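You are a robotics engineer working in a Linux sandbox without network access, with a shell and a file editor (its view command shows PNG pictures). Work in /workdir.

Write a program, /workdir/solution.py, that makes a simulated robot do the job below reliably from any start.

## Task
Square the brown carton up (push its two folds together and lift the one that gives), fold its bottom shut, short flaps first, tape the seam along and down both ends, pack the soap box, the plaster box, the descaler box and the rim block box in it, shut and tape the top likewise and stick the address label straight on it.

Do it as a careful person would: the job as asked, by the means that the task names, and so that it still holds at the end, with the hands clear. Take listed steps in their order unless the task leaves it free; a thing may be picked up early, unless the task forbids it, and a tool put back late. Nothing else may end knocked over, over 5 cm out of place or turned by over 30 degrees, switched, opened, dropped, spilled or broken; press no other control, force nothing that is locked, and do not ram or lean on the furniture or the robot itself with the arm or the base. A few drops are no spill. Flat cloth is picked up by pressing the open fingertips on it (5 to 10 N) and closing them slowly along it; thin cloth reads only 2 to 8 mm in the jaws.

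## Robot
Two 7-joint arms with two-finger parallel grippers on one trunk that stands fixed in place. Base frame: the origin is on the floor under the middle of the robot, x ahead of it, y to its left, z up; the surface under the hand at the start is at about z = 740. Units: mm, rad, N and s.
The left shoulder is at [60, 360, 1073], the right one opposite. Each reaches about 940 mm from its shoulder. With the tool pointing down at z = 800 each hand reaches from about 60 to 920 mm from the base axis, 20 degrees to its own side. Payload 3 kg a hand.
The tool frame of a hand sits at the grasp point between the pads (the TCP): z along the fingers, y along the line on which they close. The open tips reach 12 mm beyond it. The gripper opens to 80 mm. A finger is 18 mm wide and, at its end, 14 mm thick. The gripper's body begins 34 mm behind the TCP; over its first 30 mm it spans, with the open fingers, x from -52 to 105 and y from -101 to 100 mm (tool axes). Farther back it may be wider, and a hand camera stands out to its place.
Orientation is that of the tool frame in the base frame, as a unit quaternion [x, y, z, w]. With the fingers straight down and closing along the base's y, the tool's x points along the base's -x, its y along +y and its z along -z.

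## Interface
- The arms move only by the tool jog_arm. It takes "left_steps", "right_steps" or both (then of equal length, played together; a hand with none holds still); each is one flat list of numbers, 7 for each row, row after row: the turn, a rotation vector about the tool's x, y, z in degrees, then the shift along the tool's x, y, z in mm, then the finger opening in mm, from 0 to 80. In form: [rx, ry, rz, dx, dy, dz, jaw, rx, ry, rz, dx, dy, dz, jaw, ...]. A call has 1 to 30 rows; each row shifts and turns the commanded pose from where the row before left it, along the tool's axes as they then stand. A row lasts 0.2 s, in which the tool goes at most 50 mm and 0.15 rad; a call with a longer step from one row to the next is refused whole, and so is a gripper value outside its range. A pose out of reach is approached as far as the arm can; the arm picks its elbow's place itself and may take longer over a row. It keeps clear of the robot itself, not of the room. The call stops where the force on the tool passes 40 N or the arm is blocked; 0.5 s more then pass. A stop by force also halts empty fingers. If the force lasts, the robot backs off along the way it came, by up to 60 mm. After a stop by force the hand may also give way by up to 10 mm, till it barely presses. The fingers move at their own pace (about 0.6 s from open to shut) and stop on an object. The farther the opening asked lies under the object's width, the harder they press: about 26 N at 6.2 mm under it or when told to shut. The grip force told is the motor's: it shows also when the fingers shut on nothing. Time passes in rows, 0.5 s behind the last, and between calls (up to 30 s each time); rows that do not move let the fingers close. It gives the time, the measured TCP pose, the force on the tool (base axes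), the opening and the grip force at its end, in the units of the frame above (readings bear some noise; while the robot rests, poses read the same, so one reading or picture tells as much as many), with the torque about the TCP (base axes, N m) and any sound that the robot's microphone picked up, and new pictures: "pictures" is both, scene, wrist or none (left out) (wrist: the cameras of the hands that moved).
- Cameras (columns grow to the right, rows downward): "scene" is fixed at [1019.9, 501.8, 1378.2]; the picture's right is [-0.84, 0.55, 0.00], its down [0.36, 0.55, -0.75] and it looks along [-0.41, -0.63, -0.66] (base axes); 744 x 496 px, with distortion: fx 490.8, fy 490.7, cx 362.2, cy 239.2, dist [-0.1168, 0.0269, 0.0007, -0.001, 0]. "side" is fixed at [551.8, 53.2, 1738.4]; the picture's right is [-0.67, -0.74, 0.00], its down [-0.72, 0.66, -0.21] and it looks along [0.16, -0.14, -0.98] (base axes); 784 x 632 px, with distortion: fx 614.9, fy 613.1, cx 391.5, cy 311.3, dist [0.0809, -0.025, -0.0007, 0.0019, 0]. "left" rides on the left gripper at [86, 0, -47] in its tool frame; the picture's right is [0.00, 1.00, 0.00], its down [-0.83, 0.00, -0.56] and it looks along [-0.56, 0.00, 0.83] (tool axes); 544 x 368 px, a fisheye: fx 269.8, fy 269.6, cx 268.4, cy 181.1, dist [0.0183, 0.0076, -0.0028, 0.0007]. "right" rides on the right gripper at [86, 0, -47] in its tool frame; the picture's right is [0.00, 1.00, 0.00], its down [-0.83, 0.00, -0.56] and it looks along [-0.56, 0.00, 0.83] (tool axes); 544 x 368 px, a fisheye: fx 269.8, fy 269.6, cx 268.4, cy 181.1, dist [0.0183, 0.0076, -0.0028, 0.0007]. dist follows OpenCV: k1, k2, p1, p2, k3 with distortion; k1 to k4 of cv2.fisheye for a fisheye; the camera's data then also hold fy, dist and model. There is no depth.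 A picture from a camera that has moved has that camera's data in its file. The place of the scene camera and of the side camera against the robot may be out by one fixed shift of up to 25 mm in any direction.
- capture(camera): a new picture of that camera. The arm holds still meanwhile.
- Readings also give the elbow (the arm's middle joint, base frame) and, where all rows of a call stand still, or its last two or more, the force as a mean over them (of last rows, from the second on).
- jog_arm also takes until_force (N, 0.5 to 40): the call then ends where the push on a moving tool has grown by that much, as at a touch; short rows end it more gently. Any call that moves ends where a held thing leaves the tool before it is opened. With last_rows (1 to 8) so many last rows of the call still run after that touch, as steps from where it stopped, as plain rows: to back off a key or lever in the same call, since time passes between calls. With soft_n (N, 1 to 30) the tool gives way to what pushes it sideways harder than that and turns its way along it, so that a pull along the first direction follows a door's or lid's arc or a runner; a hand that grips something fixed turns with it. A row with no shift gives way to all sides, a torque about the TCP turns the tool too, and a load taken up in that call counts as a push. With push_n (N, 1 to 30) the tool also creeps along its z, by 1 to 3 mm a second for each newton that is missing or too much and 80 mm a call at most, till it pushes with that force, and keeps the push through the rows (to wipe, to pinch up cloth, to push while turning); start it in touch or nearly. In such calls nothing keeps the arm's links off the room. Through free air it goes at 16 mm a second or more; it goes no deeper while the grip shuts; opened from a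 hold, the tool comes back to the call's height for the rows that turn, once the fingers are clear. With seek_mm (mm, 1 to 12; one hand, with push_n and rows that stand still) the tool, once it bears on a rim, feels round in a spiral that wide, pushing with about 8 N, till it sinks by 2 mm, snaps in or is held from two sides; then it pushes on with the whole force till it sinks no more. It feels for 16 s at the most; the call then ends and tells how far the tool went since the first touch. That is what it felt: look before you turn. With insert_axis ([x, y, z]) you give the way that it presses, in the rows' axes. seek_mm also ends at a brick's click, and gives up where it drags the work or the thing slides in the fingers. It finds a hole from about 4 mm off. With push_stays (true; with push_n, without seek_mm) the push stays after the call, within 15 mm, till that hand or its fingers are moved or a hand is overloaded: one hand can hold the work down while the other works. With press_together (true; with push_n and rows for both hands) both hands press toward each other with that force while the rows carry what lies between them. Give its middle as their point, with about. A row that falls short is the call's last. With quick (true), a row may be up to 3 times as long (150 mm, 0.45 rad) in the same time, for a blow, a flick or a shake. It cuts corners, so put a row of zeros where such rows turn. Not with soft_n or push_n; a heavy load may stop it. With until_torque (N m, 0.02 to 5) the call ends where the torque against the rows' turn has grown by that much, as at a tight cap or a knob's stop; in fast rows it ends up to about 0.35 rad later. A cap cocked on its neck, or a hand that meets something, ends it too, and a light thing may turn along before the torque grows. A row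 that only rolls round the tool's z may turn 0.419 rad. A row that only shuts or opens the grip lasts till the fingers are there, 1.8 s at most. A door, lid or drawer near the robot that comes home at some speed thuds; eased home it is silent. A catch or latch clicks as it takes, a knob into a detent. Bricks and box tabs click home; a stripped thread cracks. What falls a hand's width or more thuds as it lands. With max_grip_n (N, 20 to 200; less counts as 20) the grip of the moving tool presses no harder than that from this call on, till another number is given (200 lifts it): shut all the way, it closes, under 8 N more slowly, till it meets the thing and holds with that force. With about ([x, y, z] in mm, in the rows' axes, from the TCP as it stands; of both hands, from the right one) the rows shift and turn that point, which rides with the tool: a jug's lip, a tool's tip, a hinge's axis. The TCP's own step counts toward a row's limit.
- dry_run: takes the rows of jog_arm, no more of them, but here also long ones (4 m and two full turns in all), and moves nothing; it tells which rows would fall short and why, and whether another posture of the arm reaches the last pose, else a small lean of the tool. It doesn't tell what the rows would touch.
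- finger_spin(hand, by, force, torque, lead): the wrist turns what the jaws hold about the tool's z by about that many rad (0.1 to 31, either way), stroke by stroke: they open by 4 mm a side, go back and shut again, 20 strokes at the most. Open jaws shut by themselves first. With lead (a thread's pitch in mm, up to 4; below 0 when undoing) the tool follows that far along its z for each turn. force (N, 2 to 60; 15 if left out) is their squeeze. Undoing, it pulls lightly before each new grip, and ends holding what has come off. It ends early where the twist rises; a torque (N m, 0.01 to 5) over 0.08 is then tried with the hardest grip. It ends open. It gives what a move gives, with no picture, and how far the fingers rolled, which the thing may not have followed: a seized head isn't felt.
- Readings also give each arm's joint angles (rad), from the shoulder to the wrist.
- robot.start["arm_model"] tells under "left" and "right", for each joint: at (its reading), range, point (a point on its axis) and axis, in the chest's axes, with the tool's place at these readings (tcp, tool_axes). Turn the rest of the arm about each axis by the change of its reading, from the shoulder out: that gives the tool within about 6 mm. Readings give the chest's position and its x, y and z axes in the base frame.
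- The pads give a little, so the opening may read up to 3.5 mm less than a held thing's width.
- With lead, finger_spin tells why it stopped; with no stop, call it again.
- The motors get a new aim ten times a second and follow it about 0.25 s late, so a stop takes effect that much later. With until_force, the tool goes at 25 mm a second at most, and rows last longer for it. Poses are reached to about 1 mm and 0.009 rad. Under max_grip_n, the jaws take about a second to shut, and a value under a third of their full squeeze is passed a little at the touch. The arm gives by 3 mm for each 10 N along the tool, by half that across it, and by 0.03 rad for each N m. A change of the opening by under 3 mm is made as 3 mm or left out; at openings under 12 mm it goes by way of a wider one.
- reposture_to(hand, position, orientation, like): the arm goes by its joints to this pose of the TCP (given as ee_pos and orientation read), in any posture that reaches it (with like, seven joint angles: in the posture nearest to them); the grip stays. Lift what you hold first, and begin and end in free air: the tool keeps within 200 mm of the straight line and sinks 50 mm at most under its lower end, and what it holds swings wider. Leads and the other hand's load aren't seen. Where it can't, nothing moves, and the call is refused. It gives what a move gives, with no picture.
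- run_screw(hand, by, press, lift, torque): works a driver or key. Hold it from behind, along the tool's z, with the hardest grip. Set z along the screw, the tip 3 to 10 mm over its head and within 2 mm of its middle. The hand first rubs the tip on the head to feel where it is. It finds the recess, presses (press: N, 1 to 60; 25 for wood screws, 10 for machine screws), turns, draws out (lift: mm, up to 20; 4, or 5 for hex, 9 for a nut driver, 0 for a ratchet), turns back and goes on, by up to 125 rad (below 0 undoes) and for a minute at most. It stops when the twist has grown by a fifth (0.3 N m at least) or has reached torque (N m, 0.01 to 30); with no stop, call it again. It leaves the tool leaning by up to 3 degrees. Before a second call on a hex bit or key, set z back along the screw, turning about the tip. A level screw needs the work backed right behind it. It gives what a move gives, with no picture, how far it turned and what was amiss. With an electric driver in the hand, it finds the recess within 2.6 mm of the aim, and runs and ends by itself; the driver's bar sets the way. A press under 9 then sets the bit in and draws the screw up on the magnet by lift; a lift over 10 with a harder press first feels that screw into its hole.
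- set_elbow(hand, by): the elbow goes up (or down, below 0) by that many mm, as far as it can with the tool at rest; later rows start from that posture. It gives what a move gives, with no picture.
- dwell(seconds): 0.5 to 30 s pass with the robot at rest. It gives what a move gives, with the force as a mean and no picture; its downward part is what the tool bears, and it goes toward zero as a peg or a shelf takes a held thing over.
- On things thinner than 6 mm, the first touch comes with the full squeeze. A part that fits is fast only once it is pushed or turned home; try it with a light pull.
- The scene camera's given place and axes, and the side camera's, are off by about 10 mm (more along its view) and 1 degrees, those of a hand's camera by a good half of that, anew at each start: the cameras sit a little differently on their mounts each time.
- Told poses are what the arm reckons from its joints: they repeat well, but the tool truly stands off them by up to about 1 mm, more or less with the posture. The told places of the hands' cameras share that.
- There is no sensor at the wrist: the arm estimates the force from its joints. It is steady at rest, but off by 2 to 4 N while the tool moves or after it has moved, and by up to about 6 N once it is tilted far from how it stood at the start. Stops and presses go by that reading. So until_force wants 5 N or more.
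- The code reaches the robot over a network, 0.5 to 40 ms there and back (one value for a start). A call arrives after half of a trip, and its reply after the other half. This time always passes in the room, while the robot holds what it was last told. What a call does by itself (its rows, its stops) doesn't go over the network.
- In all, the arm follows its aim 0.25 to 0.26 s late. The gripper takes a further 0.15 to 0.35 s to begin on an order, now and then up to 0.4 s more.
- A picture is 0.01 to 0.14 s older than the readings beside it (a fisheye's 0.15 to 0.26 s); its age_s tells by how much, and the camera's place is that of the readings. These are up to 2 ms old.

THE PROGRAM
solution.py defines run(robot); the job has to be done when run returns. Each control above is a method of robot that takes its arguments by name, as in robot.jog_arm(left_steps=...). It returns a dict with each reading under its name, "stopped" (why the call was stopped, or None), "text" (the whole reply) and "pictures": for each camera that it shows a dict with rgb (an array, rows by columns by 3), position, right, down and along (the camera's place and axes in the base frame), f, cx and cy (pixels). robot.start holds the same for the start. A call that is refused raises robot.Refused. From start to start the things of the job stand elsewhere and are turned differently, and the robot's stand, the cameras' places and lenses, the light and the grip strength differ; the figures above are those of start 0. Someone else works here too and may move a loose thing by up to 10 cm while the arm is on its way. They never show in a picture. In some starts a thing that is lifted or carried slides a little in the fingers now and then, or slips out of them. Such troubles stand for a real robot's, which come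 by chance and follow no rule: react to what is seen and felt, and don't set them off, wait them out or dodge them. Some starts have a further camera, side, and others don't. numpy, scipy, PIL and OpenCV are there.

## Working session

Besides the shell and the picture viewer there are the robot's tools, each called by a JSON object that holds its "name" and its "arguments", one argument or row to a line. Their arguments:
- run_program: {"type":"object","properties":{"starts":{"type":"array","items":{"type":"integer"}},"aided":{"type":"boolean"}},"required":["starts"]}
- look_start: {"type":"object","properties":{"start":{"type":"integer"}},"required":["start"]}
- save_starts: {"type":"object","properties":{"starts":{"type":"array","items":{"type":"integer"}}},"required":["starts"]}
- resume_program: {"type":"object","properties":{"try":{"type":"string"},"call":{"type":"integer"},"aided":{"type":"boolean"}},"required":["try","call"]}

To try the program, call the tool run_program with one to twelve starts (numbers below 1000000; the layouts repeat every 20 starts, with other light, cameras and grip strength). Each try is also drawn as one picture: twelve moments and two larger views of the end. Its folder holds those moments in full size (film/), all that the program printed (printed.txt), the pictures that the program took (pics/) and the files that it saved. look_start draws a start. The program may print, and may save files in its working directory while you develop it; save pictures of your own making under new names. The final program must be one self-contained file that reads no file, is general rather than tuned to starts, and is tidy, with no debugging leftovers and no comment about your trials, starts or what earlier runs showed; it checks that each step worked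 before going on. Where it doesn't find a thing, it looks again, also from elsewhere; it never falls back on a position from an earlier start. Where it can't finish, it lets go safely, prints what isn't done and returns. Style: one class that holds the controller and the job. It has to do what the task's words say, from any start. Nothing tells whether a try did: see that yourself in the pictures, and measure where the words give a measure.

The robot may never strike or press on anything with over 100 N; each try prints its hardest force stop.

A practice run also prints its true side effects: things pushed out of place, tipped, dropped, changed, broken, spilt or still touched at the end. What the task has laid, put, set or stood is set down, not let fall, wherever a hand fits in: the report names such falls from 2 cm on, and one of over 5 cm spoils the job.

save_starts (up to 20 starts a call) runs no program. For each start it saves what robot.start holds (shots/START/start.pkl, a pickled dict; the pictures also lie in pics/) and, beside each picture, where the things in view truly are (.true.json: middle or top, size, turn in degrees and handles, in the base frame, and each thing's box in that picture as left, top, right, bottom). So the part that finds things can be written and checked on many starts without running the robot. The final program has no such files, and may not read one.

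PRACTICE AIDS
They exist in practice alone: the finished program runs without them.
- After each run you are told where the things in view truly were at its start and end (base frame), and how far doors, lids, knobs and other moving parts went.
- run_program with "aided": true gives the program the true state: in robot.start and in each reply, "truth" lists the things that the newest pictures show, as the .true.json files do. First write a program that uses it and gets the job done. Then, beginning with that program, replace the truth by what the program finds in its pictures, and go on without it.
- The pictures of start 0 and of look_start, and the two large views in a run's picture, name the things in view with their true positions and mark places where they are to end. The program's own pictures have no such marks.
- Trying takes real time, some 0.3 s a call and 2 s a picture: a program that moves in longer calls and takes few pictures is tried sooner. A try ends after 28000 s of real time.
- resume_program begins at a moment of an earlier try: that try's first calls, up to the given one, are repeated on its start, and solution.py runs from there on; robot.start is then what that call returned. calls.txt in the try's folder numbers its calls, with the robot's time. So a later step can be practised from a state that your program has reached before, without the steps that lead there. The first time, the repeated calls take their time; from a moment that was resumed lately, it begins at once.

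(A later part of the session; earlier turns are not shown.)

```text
truly, parts that move: brown carton back bottom flap turns from 90 (shut) to 0 (open) degrees: 0 at the start, -1.1 to 90.3 on the way, 90 at the end; brown carton front bottom flap turns from 90 (shut) to 0 (open) degrees: 0 at the start, -0.2 to 90.3 on the way, 90 at the end; brown carton right bottom flap turns from 90 (shut) to 0 (open) degrees: -0 at the start, -0 to 135 on the way, 89.7 at the end; brown carton left bottom flap turns from 90 (shut) to 0 (open) degrees: 0 at the start, 0 to 128.8 on the way, 89.7 at the end; brown carton back wall turns from 90 (shut) to 0 (open) degrees: 178 at the start, 52.6 to 178 on the way, 90.7 at the end; brown carton right wall turns from 90 (shut) to 0 (open) degrees: 2 at the start, 2 to 127.4 on the way, 89.3 at the end; brown carton left wall turns from 90 (shut) to 0 (open) degrees: 2 at the start, 2 to 127.4 on the way, 89.3 at the end; brown carton back top flap turns from 90 (shut) to 0 (open) degrees: 0 at the start, -1.3 to 90.3 on the way, 90.2 at the end
The job is done.

start 606: the program ran to its end; ended at 1001 s after 461 calls; force stops 0; side effects: none; picture: runs/140_start606/film.png
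truly, at the start (base frame, mm): brown carton middle [759.0, -212.0, 742.0], turned -95.0 degrees; soap box middle [704.0, 48.0, 755.0], turned -94.0 degrees; brown carton inside top [715.0, -208.0, 828.0], turned -95.0 degrees; plaster box middle [789.0, 116.0, 753.0], turned -88.0 degrees; descaler box middle [613.0, 24.0, 757.0], turned -91.0 degrees; rim block box middle [670.0, 204.0, 756.0], turned -65.0 degrees; address label middle [897.0, 140.0, 815.0], turned -66.0 degrees; brown carton left bottom flap middle [673.0, -169.0, 749.0], turned to 0.0 degrees (shut 90.0, open 0.0); brown carton front bottom flap middle [666.0, -203.0, 742.0], turned to 0.0 degrees (shut 90.0, open 0.0); brown carton back bottom flap middle [650.0, -372.0, 752.0], turned to 0.0 degrees (shut 90.0, open 0.0); brown carton right bottom flap middle [650.0, -408.0, 745.0], turned to -0.0 degrees (shut 90.0, open 0.0); brown carton left wall middle [762.0, -177.0, 749.0], turned to 2.0 degrees (shut 90.0, open 0.0); label feeder middle [921.0, 150.0, 777.0], turned -66.0 degrees; brown carton back wall middle [743.0, -381.0, 752.0], turned to 178.0 degrees (shut 90.0, open 0.0)
truly, at the end (base frame, mm): brown carton middle [703.0, -104.0, 792.0], turned -20.0 degrees; soap box middle [667.0, -211.0, 818.0], turned -110.0 degrees; brown carton inside top [673.0, -185.0, 748.0], turned -20.0 degrees; plaster box middle [667.0, -211.0, 790.0], turned -110.0 degrees; descaler box middle [666.0, -211.0, 760.0], turned -109.0 degrees; rim block box middle [750.0, -241.0, 763.0], turned -110.0 degrees; address label middle [686.0, -142.0, 845.0], turned -110.0 degrees; brown carton back top flap middle [664.0, -228.0, 843.0], turned to 90.2 degrees (shut 90.0, open 0.0); brown carton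 back wall middle [650.0, -269.0, 792.0], turned to 92.2 degrees (shut 90.0, open 0.0); brown carton front top flap middle [688.0, -144.0, 843.0], turned to 90.3 degrees (shut 90.0, open 0.0); brown carton left top flap middle [603.0, -158.0, 839.0], turned to 90.0 degrees (shut 90.0, open 0.0); brown carton right top flap middle [750.0, -214.0, 839.0], turned to 90.0 degrees (shut 90.0, open 0.0); brown carton left wall middle [561.0, -145.0, 792.0], turned to 87.8 degrees (shut 90.0, open 0.0); brown carton back bottom flap middle [664.0, -228.0, 742.0], turned to 90.0 degrees (shut 90.0, open 0.0); brown carton right wall middle [791.0, -228.0, 792.0], turned to 87.8 degrees (shut 90.0, open 0.0); red tape gun middle [787.0, -588.0, 769.0], turned 10.0 degrees
truly, parts that move: brown carton left bottom flap turns from 90 (shut) to 0 (open) degrees: 0 at the start, 0 to 127.7 on the way, 89.7 at the end; brown carton front bottom flap turns from 90 (shut) to 0 (open) degrees: 0 at the start, -0.7 to 90.3 on the way, 90 at the end; brown carton back bottom flap turns from 90 (shut) to 0 (open) degrees: 0 at the start, -1.5 to 90.3 on the way, 90 at the end; brown carton right bottom flap turns from 90 (shut) to 0 (open) degrees: -0 at the start, -0 to 136.8 on the way, 89.7 at the end; brown carton left wall turns from 90 (shut) to 0 (open) degrees: 2 at the start, 2 to 126.4 on the way, 87.8 at the end; brown carton back wall turns from 90 (shut) to 0 (open) degrees: 178 at the start, 53.6 to 178 on the way, 92.2 at the end; brown carton right wall turns from 90 (shut) to 0 (open) degrees: 2 at the start, 2 to 126.4 on the way, 87.8 at the end; brown carton back top flap turns from 90 (shut) to 0 (open) degrees: 0 at the start, -2 to 90.3 on the way, 90.2 at the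 end
The job is done.

start 607: the program ran to its end; ended at 1061 s after 494 calls; force stops 0; side effects: none; picture: runs/140_start607/film.png
truly, at the start (base frame, mm): brown carton middle [737.0, -208.0, 742.0], turned -106.0 degrees; soap box middle [791.0, 51.0, 755.0], turned -98.0 degrees; brown carton inside top [694.0, -196.0, 828.0], turned -106.0 degrees; plaster box middle [790.0, 188.0, 753.0], turned -75.0 degrees; descaler box middle [669.0, 31.0, 757.0], turned -85.0 degrees; rim block box middle [675.0, 164.0, 756.0], turned -102.0 degrees; address label middle [912.0, 109.0, 815.0], turned -54.0 degrees; brown carton front bottom flap middle [647.0, -182.0, 742.0], turned to 0.0 degrees (shut 90.0, open 0.0); brown carton back bottom flap middle [599.0, -345.0, 752.0], turned to 0.0 degrees (shut 90.0, open 0.0); brown carton left bottom flap middle [661.0, -150.0, 749.0], turned to 0.0 degrees (shut 90.0, open 0.0); brown carton right bottom flap middle [593.0, -380.0, 745.0], turned to -0.0 degrees (shut 90.0, open 0.0); label feeder middle [933.0, 124.0, 777.0], turned -54.0 degrees; brown carton back wall middle [690.0, -372.0, 752.0], turned to 178.0 degrees (shut 90.0, open 0.0); brown carton left wall middle [747.0, -175.0, 749.0], turned to 2.0 degrees (shut 90.0, open 0.0); brown carton right wall middle [680.0, -405.0, 745.0], turned to 2.0 degrees (shut 90.0, open 0.0); brown carton left top flap middle [833.0, -200.0, 749.0], turned to 0.0 degrees (shut 90.0, open 0.0)
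truly, at the end (base frame, mm): brown carton middle [705.0, -102.0, 792.0], turned -19.0 degrees; soap box middle [670.0, -209.0, 818.0], turned -107.0 degrees; brown carton inside top [676.0, -183.0, 748.0], turned -19.0 degrees; plaster box middle [669.0, -211.0, 790.0], turned -109.0 degrees; descaler box middle [667.0, -210.0, 760.0], turned -109.0 degrees; rim block box middle [753.0, -241.0, 763.0], turned -109.0 degrees; address label middle [693.0, -141.0, 845.0], turned -109.0 degrees; brown carton back top flap middle [667.0, -227.0, 843.0], turned to 90.2 degrees (shut 90.0, open 0.0); brown carton back wall middle [653.0, -267.0, 792.0], turned to 92.2 degrees (shut 90.0, open 0.0); brown carton front top flap middle [690.0, -142.0, 843.0], turned to 90.3 degrees (shut 90.0, open 0.0); brown carton left top flap middle [605.0, -157.0, 839.0], turned to 90.0 degrees (shut 90.0, open 0.0); brown carton right top flap middle [753.0, -212.0, 839.0], turned to 90.0 degrees (shut 90.0, open 0.0); brown carton left wall middle [564.0, -144.0, 792.0], turned to 87.8 degrees (shut 90.0, open 0.0); brown carton back bottom flap middle [667.0, -227.0, 742.0], turned to 90.0 degrees (shut 90.0, open 0.0); brown carton right wall middle [794.0, -225.0, 792.0], turned to 87.8 degrees (shut 90.0, open 0.0); red tape gun middle [785.0, -588.0, 769.0], turned 11.0 degrees
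truly, parts that move: brown carton front bottom flap turns from 90 (shut) to 0 (open) degrees: 0 at the start, 0 to 90.3 on the way, 90 at the end; brown carton back bottom flap turns from 90 (shut) to 0 (open) degrees: 0 at the start, -1 to 90.3 on the way, 90 at the end; brown carton left bottom flap turns from 90 (shut) to 0 (open) degrees: 0 at the start, 0 to 128.7 on the way, 89.7 at the end; brown carton right bottom flap turns from 90 (shut) to 0 (open) degrees: -0 at the start, -0 to 136.7 on the way, 89.7 at the end; brown carton back wall turns from 90 (shut) to 0 (open) degrees: 178 at the start, 52.9 to 178 on the way, 92.2 at the end; brown carton left wall turns from 90 (shut) to 0 (open) degrees: 2 at the start, 2 to 127.1 on the way, 87.8 at the end; brown carton right wall turns from 90 (shut) to 0 (open) degrees: 2 at the start, 2 to 127.1 on the way, 87.8 at the end; brown carton left top flap turns from 90 (shut) to 0 (open) degrees: 0 at the start, 0 to 134.2 on the way, 90 at the end
Trouble: stopped in row 12 (right hand): the held thing left the tool; the commanded pose is now the measured one
Trouble: stopped in row 4 (left hand): the held thing left the tool; the commanded pose is now the measured one
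The job is done.

start 608: the program ran to its end; ended at 1037 s after 481 calls; force stops 0; side effects: none; picture: runs/140_start608/film.png
truly, at the start (base frame, mm): brown carton middle [760.0, -165.0, 742.0], turned -90.0 degrees; soap box middle [770.0, 40.0, 755.0], turned -87.0 degrees; brown carton inside top [715.0, -165.0, 828.0], turned -90.0 degrees; plaster box middle [770.0, 165.0, 753.0], turned -94.0 degrees; descaler box middle [675.0, 40.0, 757.0], turned -92.0 degrees; rim block box middle [675.0, 165.0, 756.0], turned -85.0 degrees; address label middle [895.0, 70.0, 815.0], turned -90.0 degrees; brown carton back bottom flap middle [666.0, -335.0, 752.0], turned to 0.0 degrees (shut 90.0, open 0.0); brown carton right bottom flap middle [670.0, -370.0, 745.0], turned to -0.0 degrees (shut 90.0, open 0.0); brown carton front bottom flap middle [666.0, -165.0, 742.0], turned to 0.0 degrees (shut 90.0, open 0.0); brown carton back wall middle [760.0, -335.0, 752.0], turned to 178.0 degrees (shut 90.0, open 0.0); brown carton left bottom flap middle [670.0, -130.0, 749.0], turned to 0.0 degrees (shut 90.0, open 0.0); brown carton right wall middle [760.0, -370.0, 745.0], turned to 2.0 degrees (shut 90.0, open 0.0); brown carton left wall middle [760.0, -130.0, 749.0], turned to 2.0 degrees (shut 90.0, open 0.0); brown carton back top flap middle [854.0, -335.0, 752.0], turned to 0.0 degrees (shut 90.0, open 0.0); brown carton right top flap middle [850.0, -370.0, 745.0], turned to -0.0 degrees (shut 90.0, open 0.0)
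truly, at the end (base frame, mm): brown carton middle [704.0, -100.0, 792.0], turned -19.0 degrees; soap box middle [667.0, -206.0, 818.0], turned -109.0 degrees; brown carton inside top [676.0, -182.0, 748.0], turned -19.0 degrees; plaster box middle [666.0, -207.0, 790.0], turned -109.0 degrees; descaler box middle [666.0, -207.0, 760.0], turned -109.0 degrees; rim block box middle [748.0, -239.0, 763.0], turned -110.0 degrees; address label middle [693.0, -141.0, 845.0], turned -110.0 degrees; brown carton back top flap middle [665.0, -224.0, 843.0], turned to 90.2 degrees (shut 90.0, open 0.0); brown carton back wall middle [651.0, -265.0, 792.0], turned to 91.5 degrees (shut 90.0, open 0.0); brown carton front top flap middle [690.0, -141.0, 843.0], turned to 90.2 degrees (shut 90.0, open 0.0); brown carton left top flap middle [604.0, -156.0, 839.0], turned to 90.0 degrees (shut 90.0, open 0.0); brown carton right top flap middle [752.0, -209.0, 839.0], turned to 90.0 degrees (shut 90.0, open 0.0); brown carton left wall middle [563.0, -143.0, 792.0], turned to 88.5 degrees (shut 90.0, open 0.0); brown carton back bottom flap middle [665.0, -224.0, 742.0], turned to 90.0 degrees (shut 90.0, open 0.0); brown carton right wall middle [793.0, -223.0, 792.0], turned to 88.5 degrees (shut 90.0, open 0.0); red tape gun middle [786.0, -591.0, 769.0], turned 9.0 degrees
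truly, parts that move: brown carton back bottom flap turns from 90 (shut) to 0 (open) degrees: 0 at the start, -0.9 to 90.3 on the way, 90 at the end; brown carton right bottom flap turns from 90 (shut) to 0 (open) degrees: -0 at the start, -0 to 136.8 on the way, 89.7 at the end; brown carton front bottom flap turns from 90 (shut) to 0 (open) degrees: 0 at the start, -0.1 to 90.3 on the way, 90 at the end; brown carton back wall turns from 90 (shut) to 0 (open) degrees: 178 at the start, 52.9 to 178 on the way, 91.5 at the end; brown carton left bottom flap turns from 90 (shut) to 0 (open) degrees: 0 at the start, 0 to 128 on the way, 89.7 at the end; brown carton right wall turns from 90 (shut) to 0 (open) degrees: 2 at the start, 2 to 127.1 on the way, 88.5 at the end; brown carton left wall turns from 90 (shut) to 0 (open) degrees: 2 at the start, 2 to 127.1 on the way, 88.5 at the end; brown carton back top flap turns from 90 (shut) to 0 (open) degrees: 0 at the start, -1.4 to 90.3 on the way, 90.2 at the end
The job is done.

start 624: the program ran to its end; ended at 1045 s after 478 calls; force stops 0; side effects: none; picture: runs/140_start624/film.png
truly, at the start (base frame, mm): brown carton middle [705.0, -167.0, 742.0], turned -78.0 degrees; soap box middle [725.0, 38.0, 755.0], turned -60.0 degrees; brown carton inside top [661.0, -176.0, 828.0], turned -78.0 degrees; plaster box middle [792.0, 183.0, 753.0], turned -109.0 degrees; descaler box middle [621.0, 26.0, 757.0], turned -116.0 degrees; rim block box middle [675.0, 163.0, 756.0], turned -75.0 degrees; address label middle [895.0, 44.0, 815.0], turned -108.0 degrees; brown carton back bottom flap middle [649.0, -353.0, 752.0], turned to 0.0 degrees (shut 90.0, open 0.0); brown carton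 back wall middle [741.0, -333.0, 752.0], turned to 178.0 degrees (shut 90.0, open 0.0); brown carton right bottom flap middle [660.0, -386.0, 745.0], turned to -0.0 degrees (shut 90.0, open 0.0); brown carton front bottom flap middle [613.0, -186.0, 742.0], turned to 0.0 degrees (shut 90.0, open 0.0); brown carton left bottom flap middle [609.0, -151.0, 749.0], turned to 0.0 degrees (shut 90.0, open 0.0); label feeder middle [920.0, 36.0, 777.0], turned -108.0 degrees; brown carton right wall middle [748.0, -367.0, 745.0], turned to 2.0 degrees (shut 90.0, open 0.0); brown carton left wall middle [697.0, -132.0, 749.0], turned to 2.0 degrees (shut 90.0, open 0.0); brown carton back top flap middle [832.0, -313.0, 752.0], turned to 0.0 degrees (shut 90.0, open 0.0)
truly, at the end (base frame, mm): brown carton middle [705.0, -101.0, 792.0], turned -20.0 degrees; soap box middle [665.0, -206.0, 818.0], turned -112.0 degrees; brown carton inside top [674.0, -182.0, 748.0], turned -20.0 degrees; plaster box middle [665.0, -208.0, 790.0], turned -112.0 degrees; descaler box middle [664.0, -208.0, 760.0], turned -112.0 degrees; rim block box middle [747.0, -238.0, 763.0], turned -112.0 degrees; address label middle [688.0, -140.0, 845.0], turned -109.0 degrees; brown carton back top flap middle [660.0, -224.0, 843.0], turned to 90.2 degrees (shut 90.0, open 0.0); brown carton back wall middle [645.0, -264.0, 792.0], turned to 90.5 degrees (shut 90.0, open 0.0); brown carton front top flap middle [689.0, -142.0, 843.0], turned to 90.3 degrees (shut 90.0, open 0.0); brown carton left top flap middle [601.0, -155.0, 839.0], turned to 90.0 degrees (shut 90.0, open 0.0); brown carton right top flap middle [748.0, -211.0, 839.0], turned to 90.0 degrees (shut 90.0, open 0.0); brown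 carton left wall middle [561.0, -140.0, 792.0], turned to 89.5 degrees (shut 90.0, open 0.0); brown carton back bottom flap middle [660.0, -224.0, 742.0], turned to 90.0 degrees (shut 90.0, open 0.0); brown carton right wall middle [789.0, -225.0, 792.0], turned to 89.5 degrees (shut 90.0, open 0.0); red tape gun middle [791.0, -575.0, 769.0], turned 10.0 degrees
truly, parts that move: brown carton back bottom flap turns from 90 (shut) to 0 (open) degrees: 0 at the start, -0.7 to 90.3 on the way, 90 at the end; brown carton back wall turns from 90 (shut) to 0 (open) degrees: 178 at the start, 53.2 to 178 on the way, 90.5 at the end; brown carton right bottom flap turns from 90 (shut) to 0 (open) degrees: -0 at the start, -0 to 136.6 on the way, 89.7 at the end; brown carton front bottom flap turns from 90 (shut) to 0 (open) degrees: 0 at the start, 0 to 90.3 on the way, 90 at the end; brown carton left bottom flap turns from 90 (shut) to 0 (open) degrees: 0 at the start, 0 to 130.9 on the way, 89.7 at the end; brown carton right wall turns from 90 (shut) to 0 (open) degrees: 2 at the start, 2 to 126.8 on the way, 89.5 at the end; brown carton left wall turns from 90 (shut) to 0 (open) degrees: 2 at the start, 2 to 126.8 on the way, 89.5 at the end; brown carton back top flap turns from 90 (shut) to 0 (open) degrees: 0 at the start, -1.3 to 90.3 on the way, 90.2 at the end
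The job is done.
```

```bash
cd /workdir; python3 vf.py v/a.png 140_start600 140_start601 140_start602 140_start603 140_start604 && python3 vf.py v/b.png 140_start605 140_start606 140_start607 140_start608 140_start624
```

```text
140_start600 [('208', 1036), ('511', 952)]
140_start601 [('207', 1038), ('524', 951)]
140_start602 [('198', 1037), ('480', 952)]
140_start603 [('203', 1036), ('519', 952)]
140_start604 [('211', 1037), ('519', 951)]
140_start605 [('203', 1036), ('491', 951)]
140_start606 [('202', 1037), ('485', 952)]
140_start607 [('209', 1036), ('519', 952)]
140_start608 [('209', 1037), ('505', 952)]
140_start624 [('205', 1036), ('503', 952)]
```

View /workdir/v/a.png

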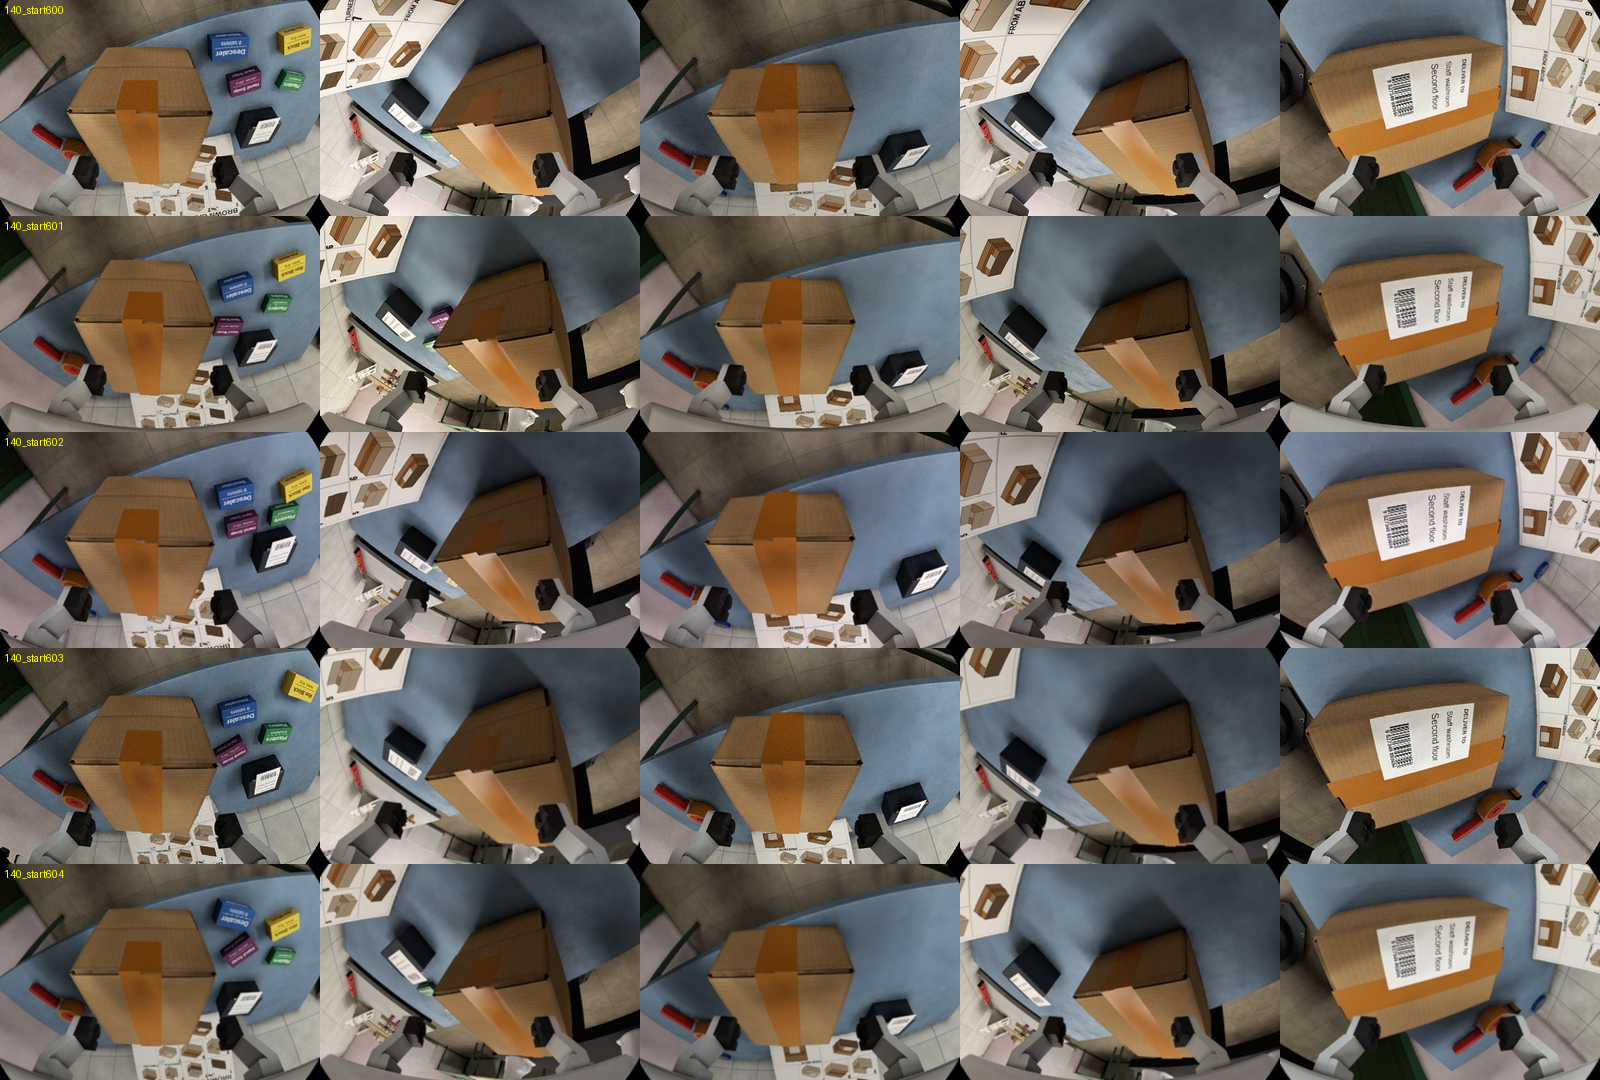

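View /workdir/v/b.png

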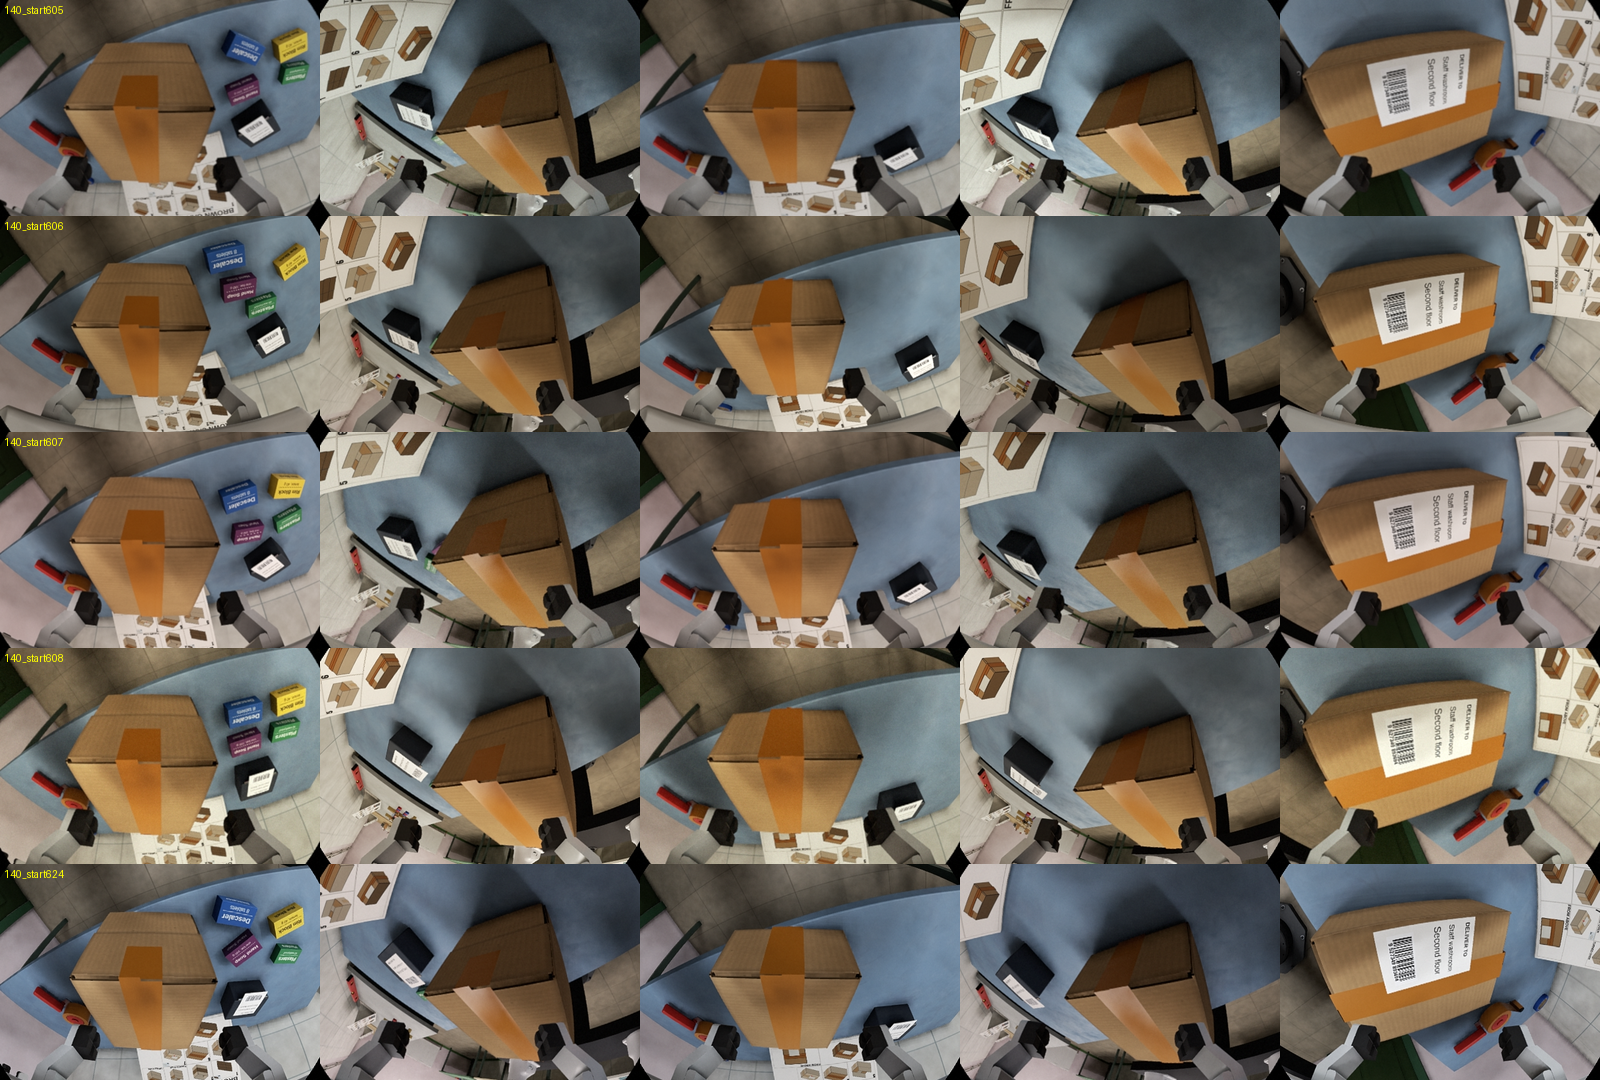

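```bash
cd /workdir && cmp solution.py runs/140_start600/solution.py && echo "same as the file that ran"; grep -c "^class " solution.py; grep -n "open(\|pickle\|truth\|DEV\|\.note(" solution.py; wc -l solution.py
```

```text
same as the file that ran
1
1722 solution.py
```

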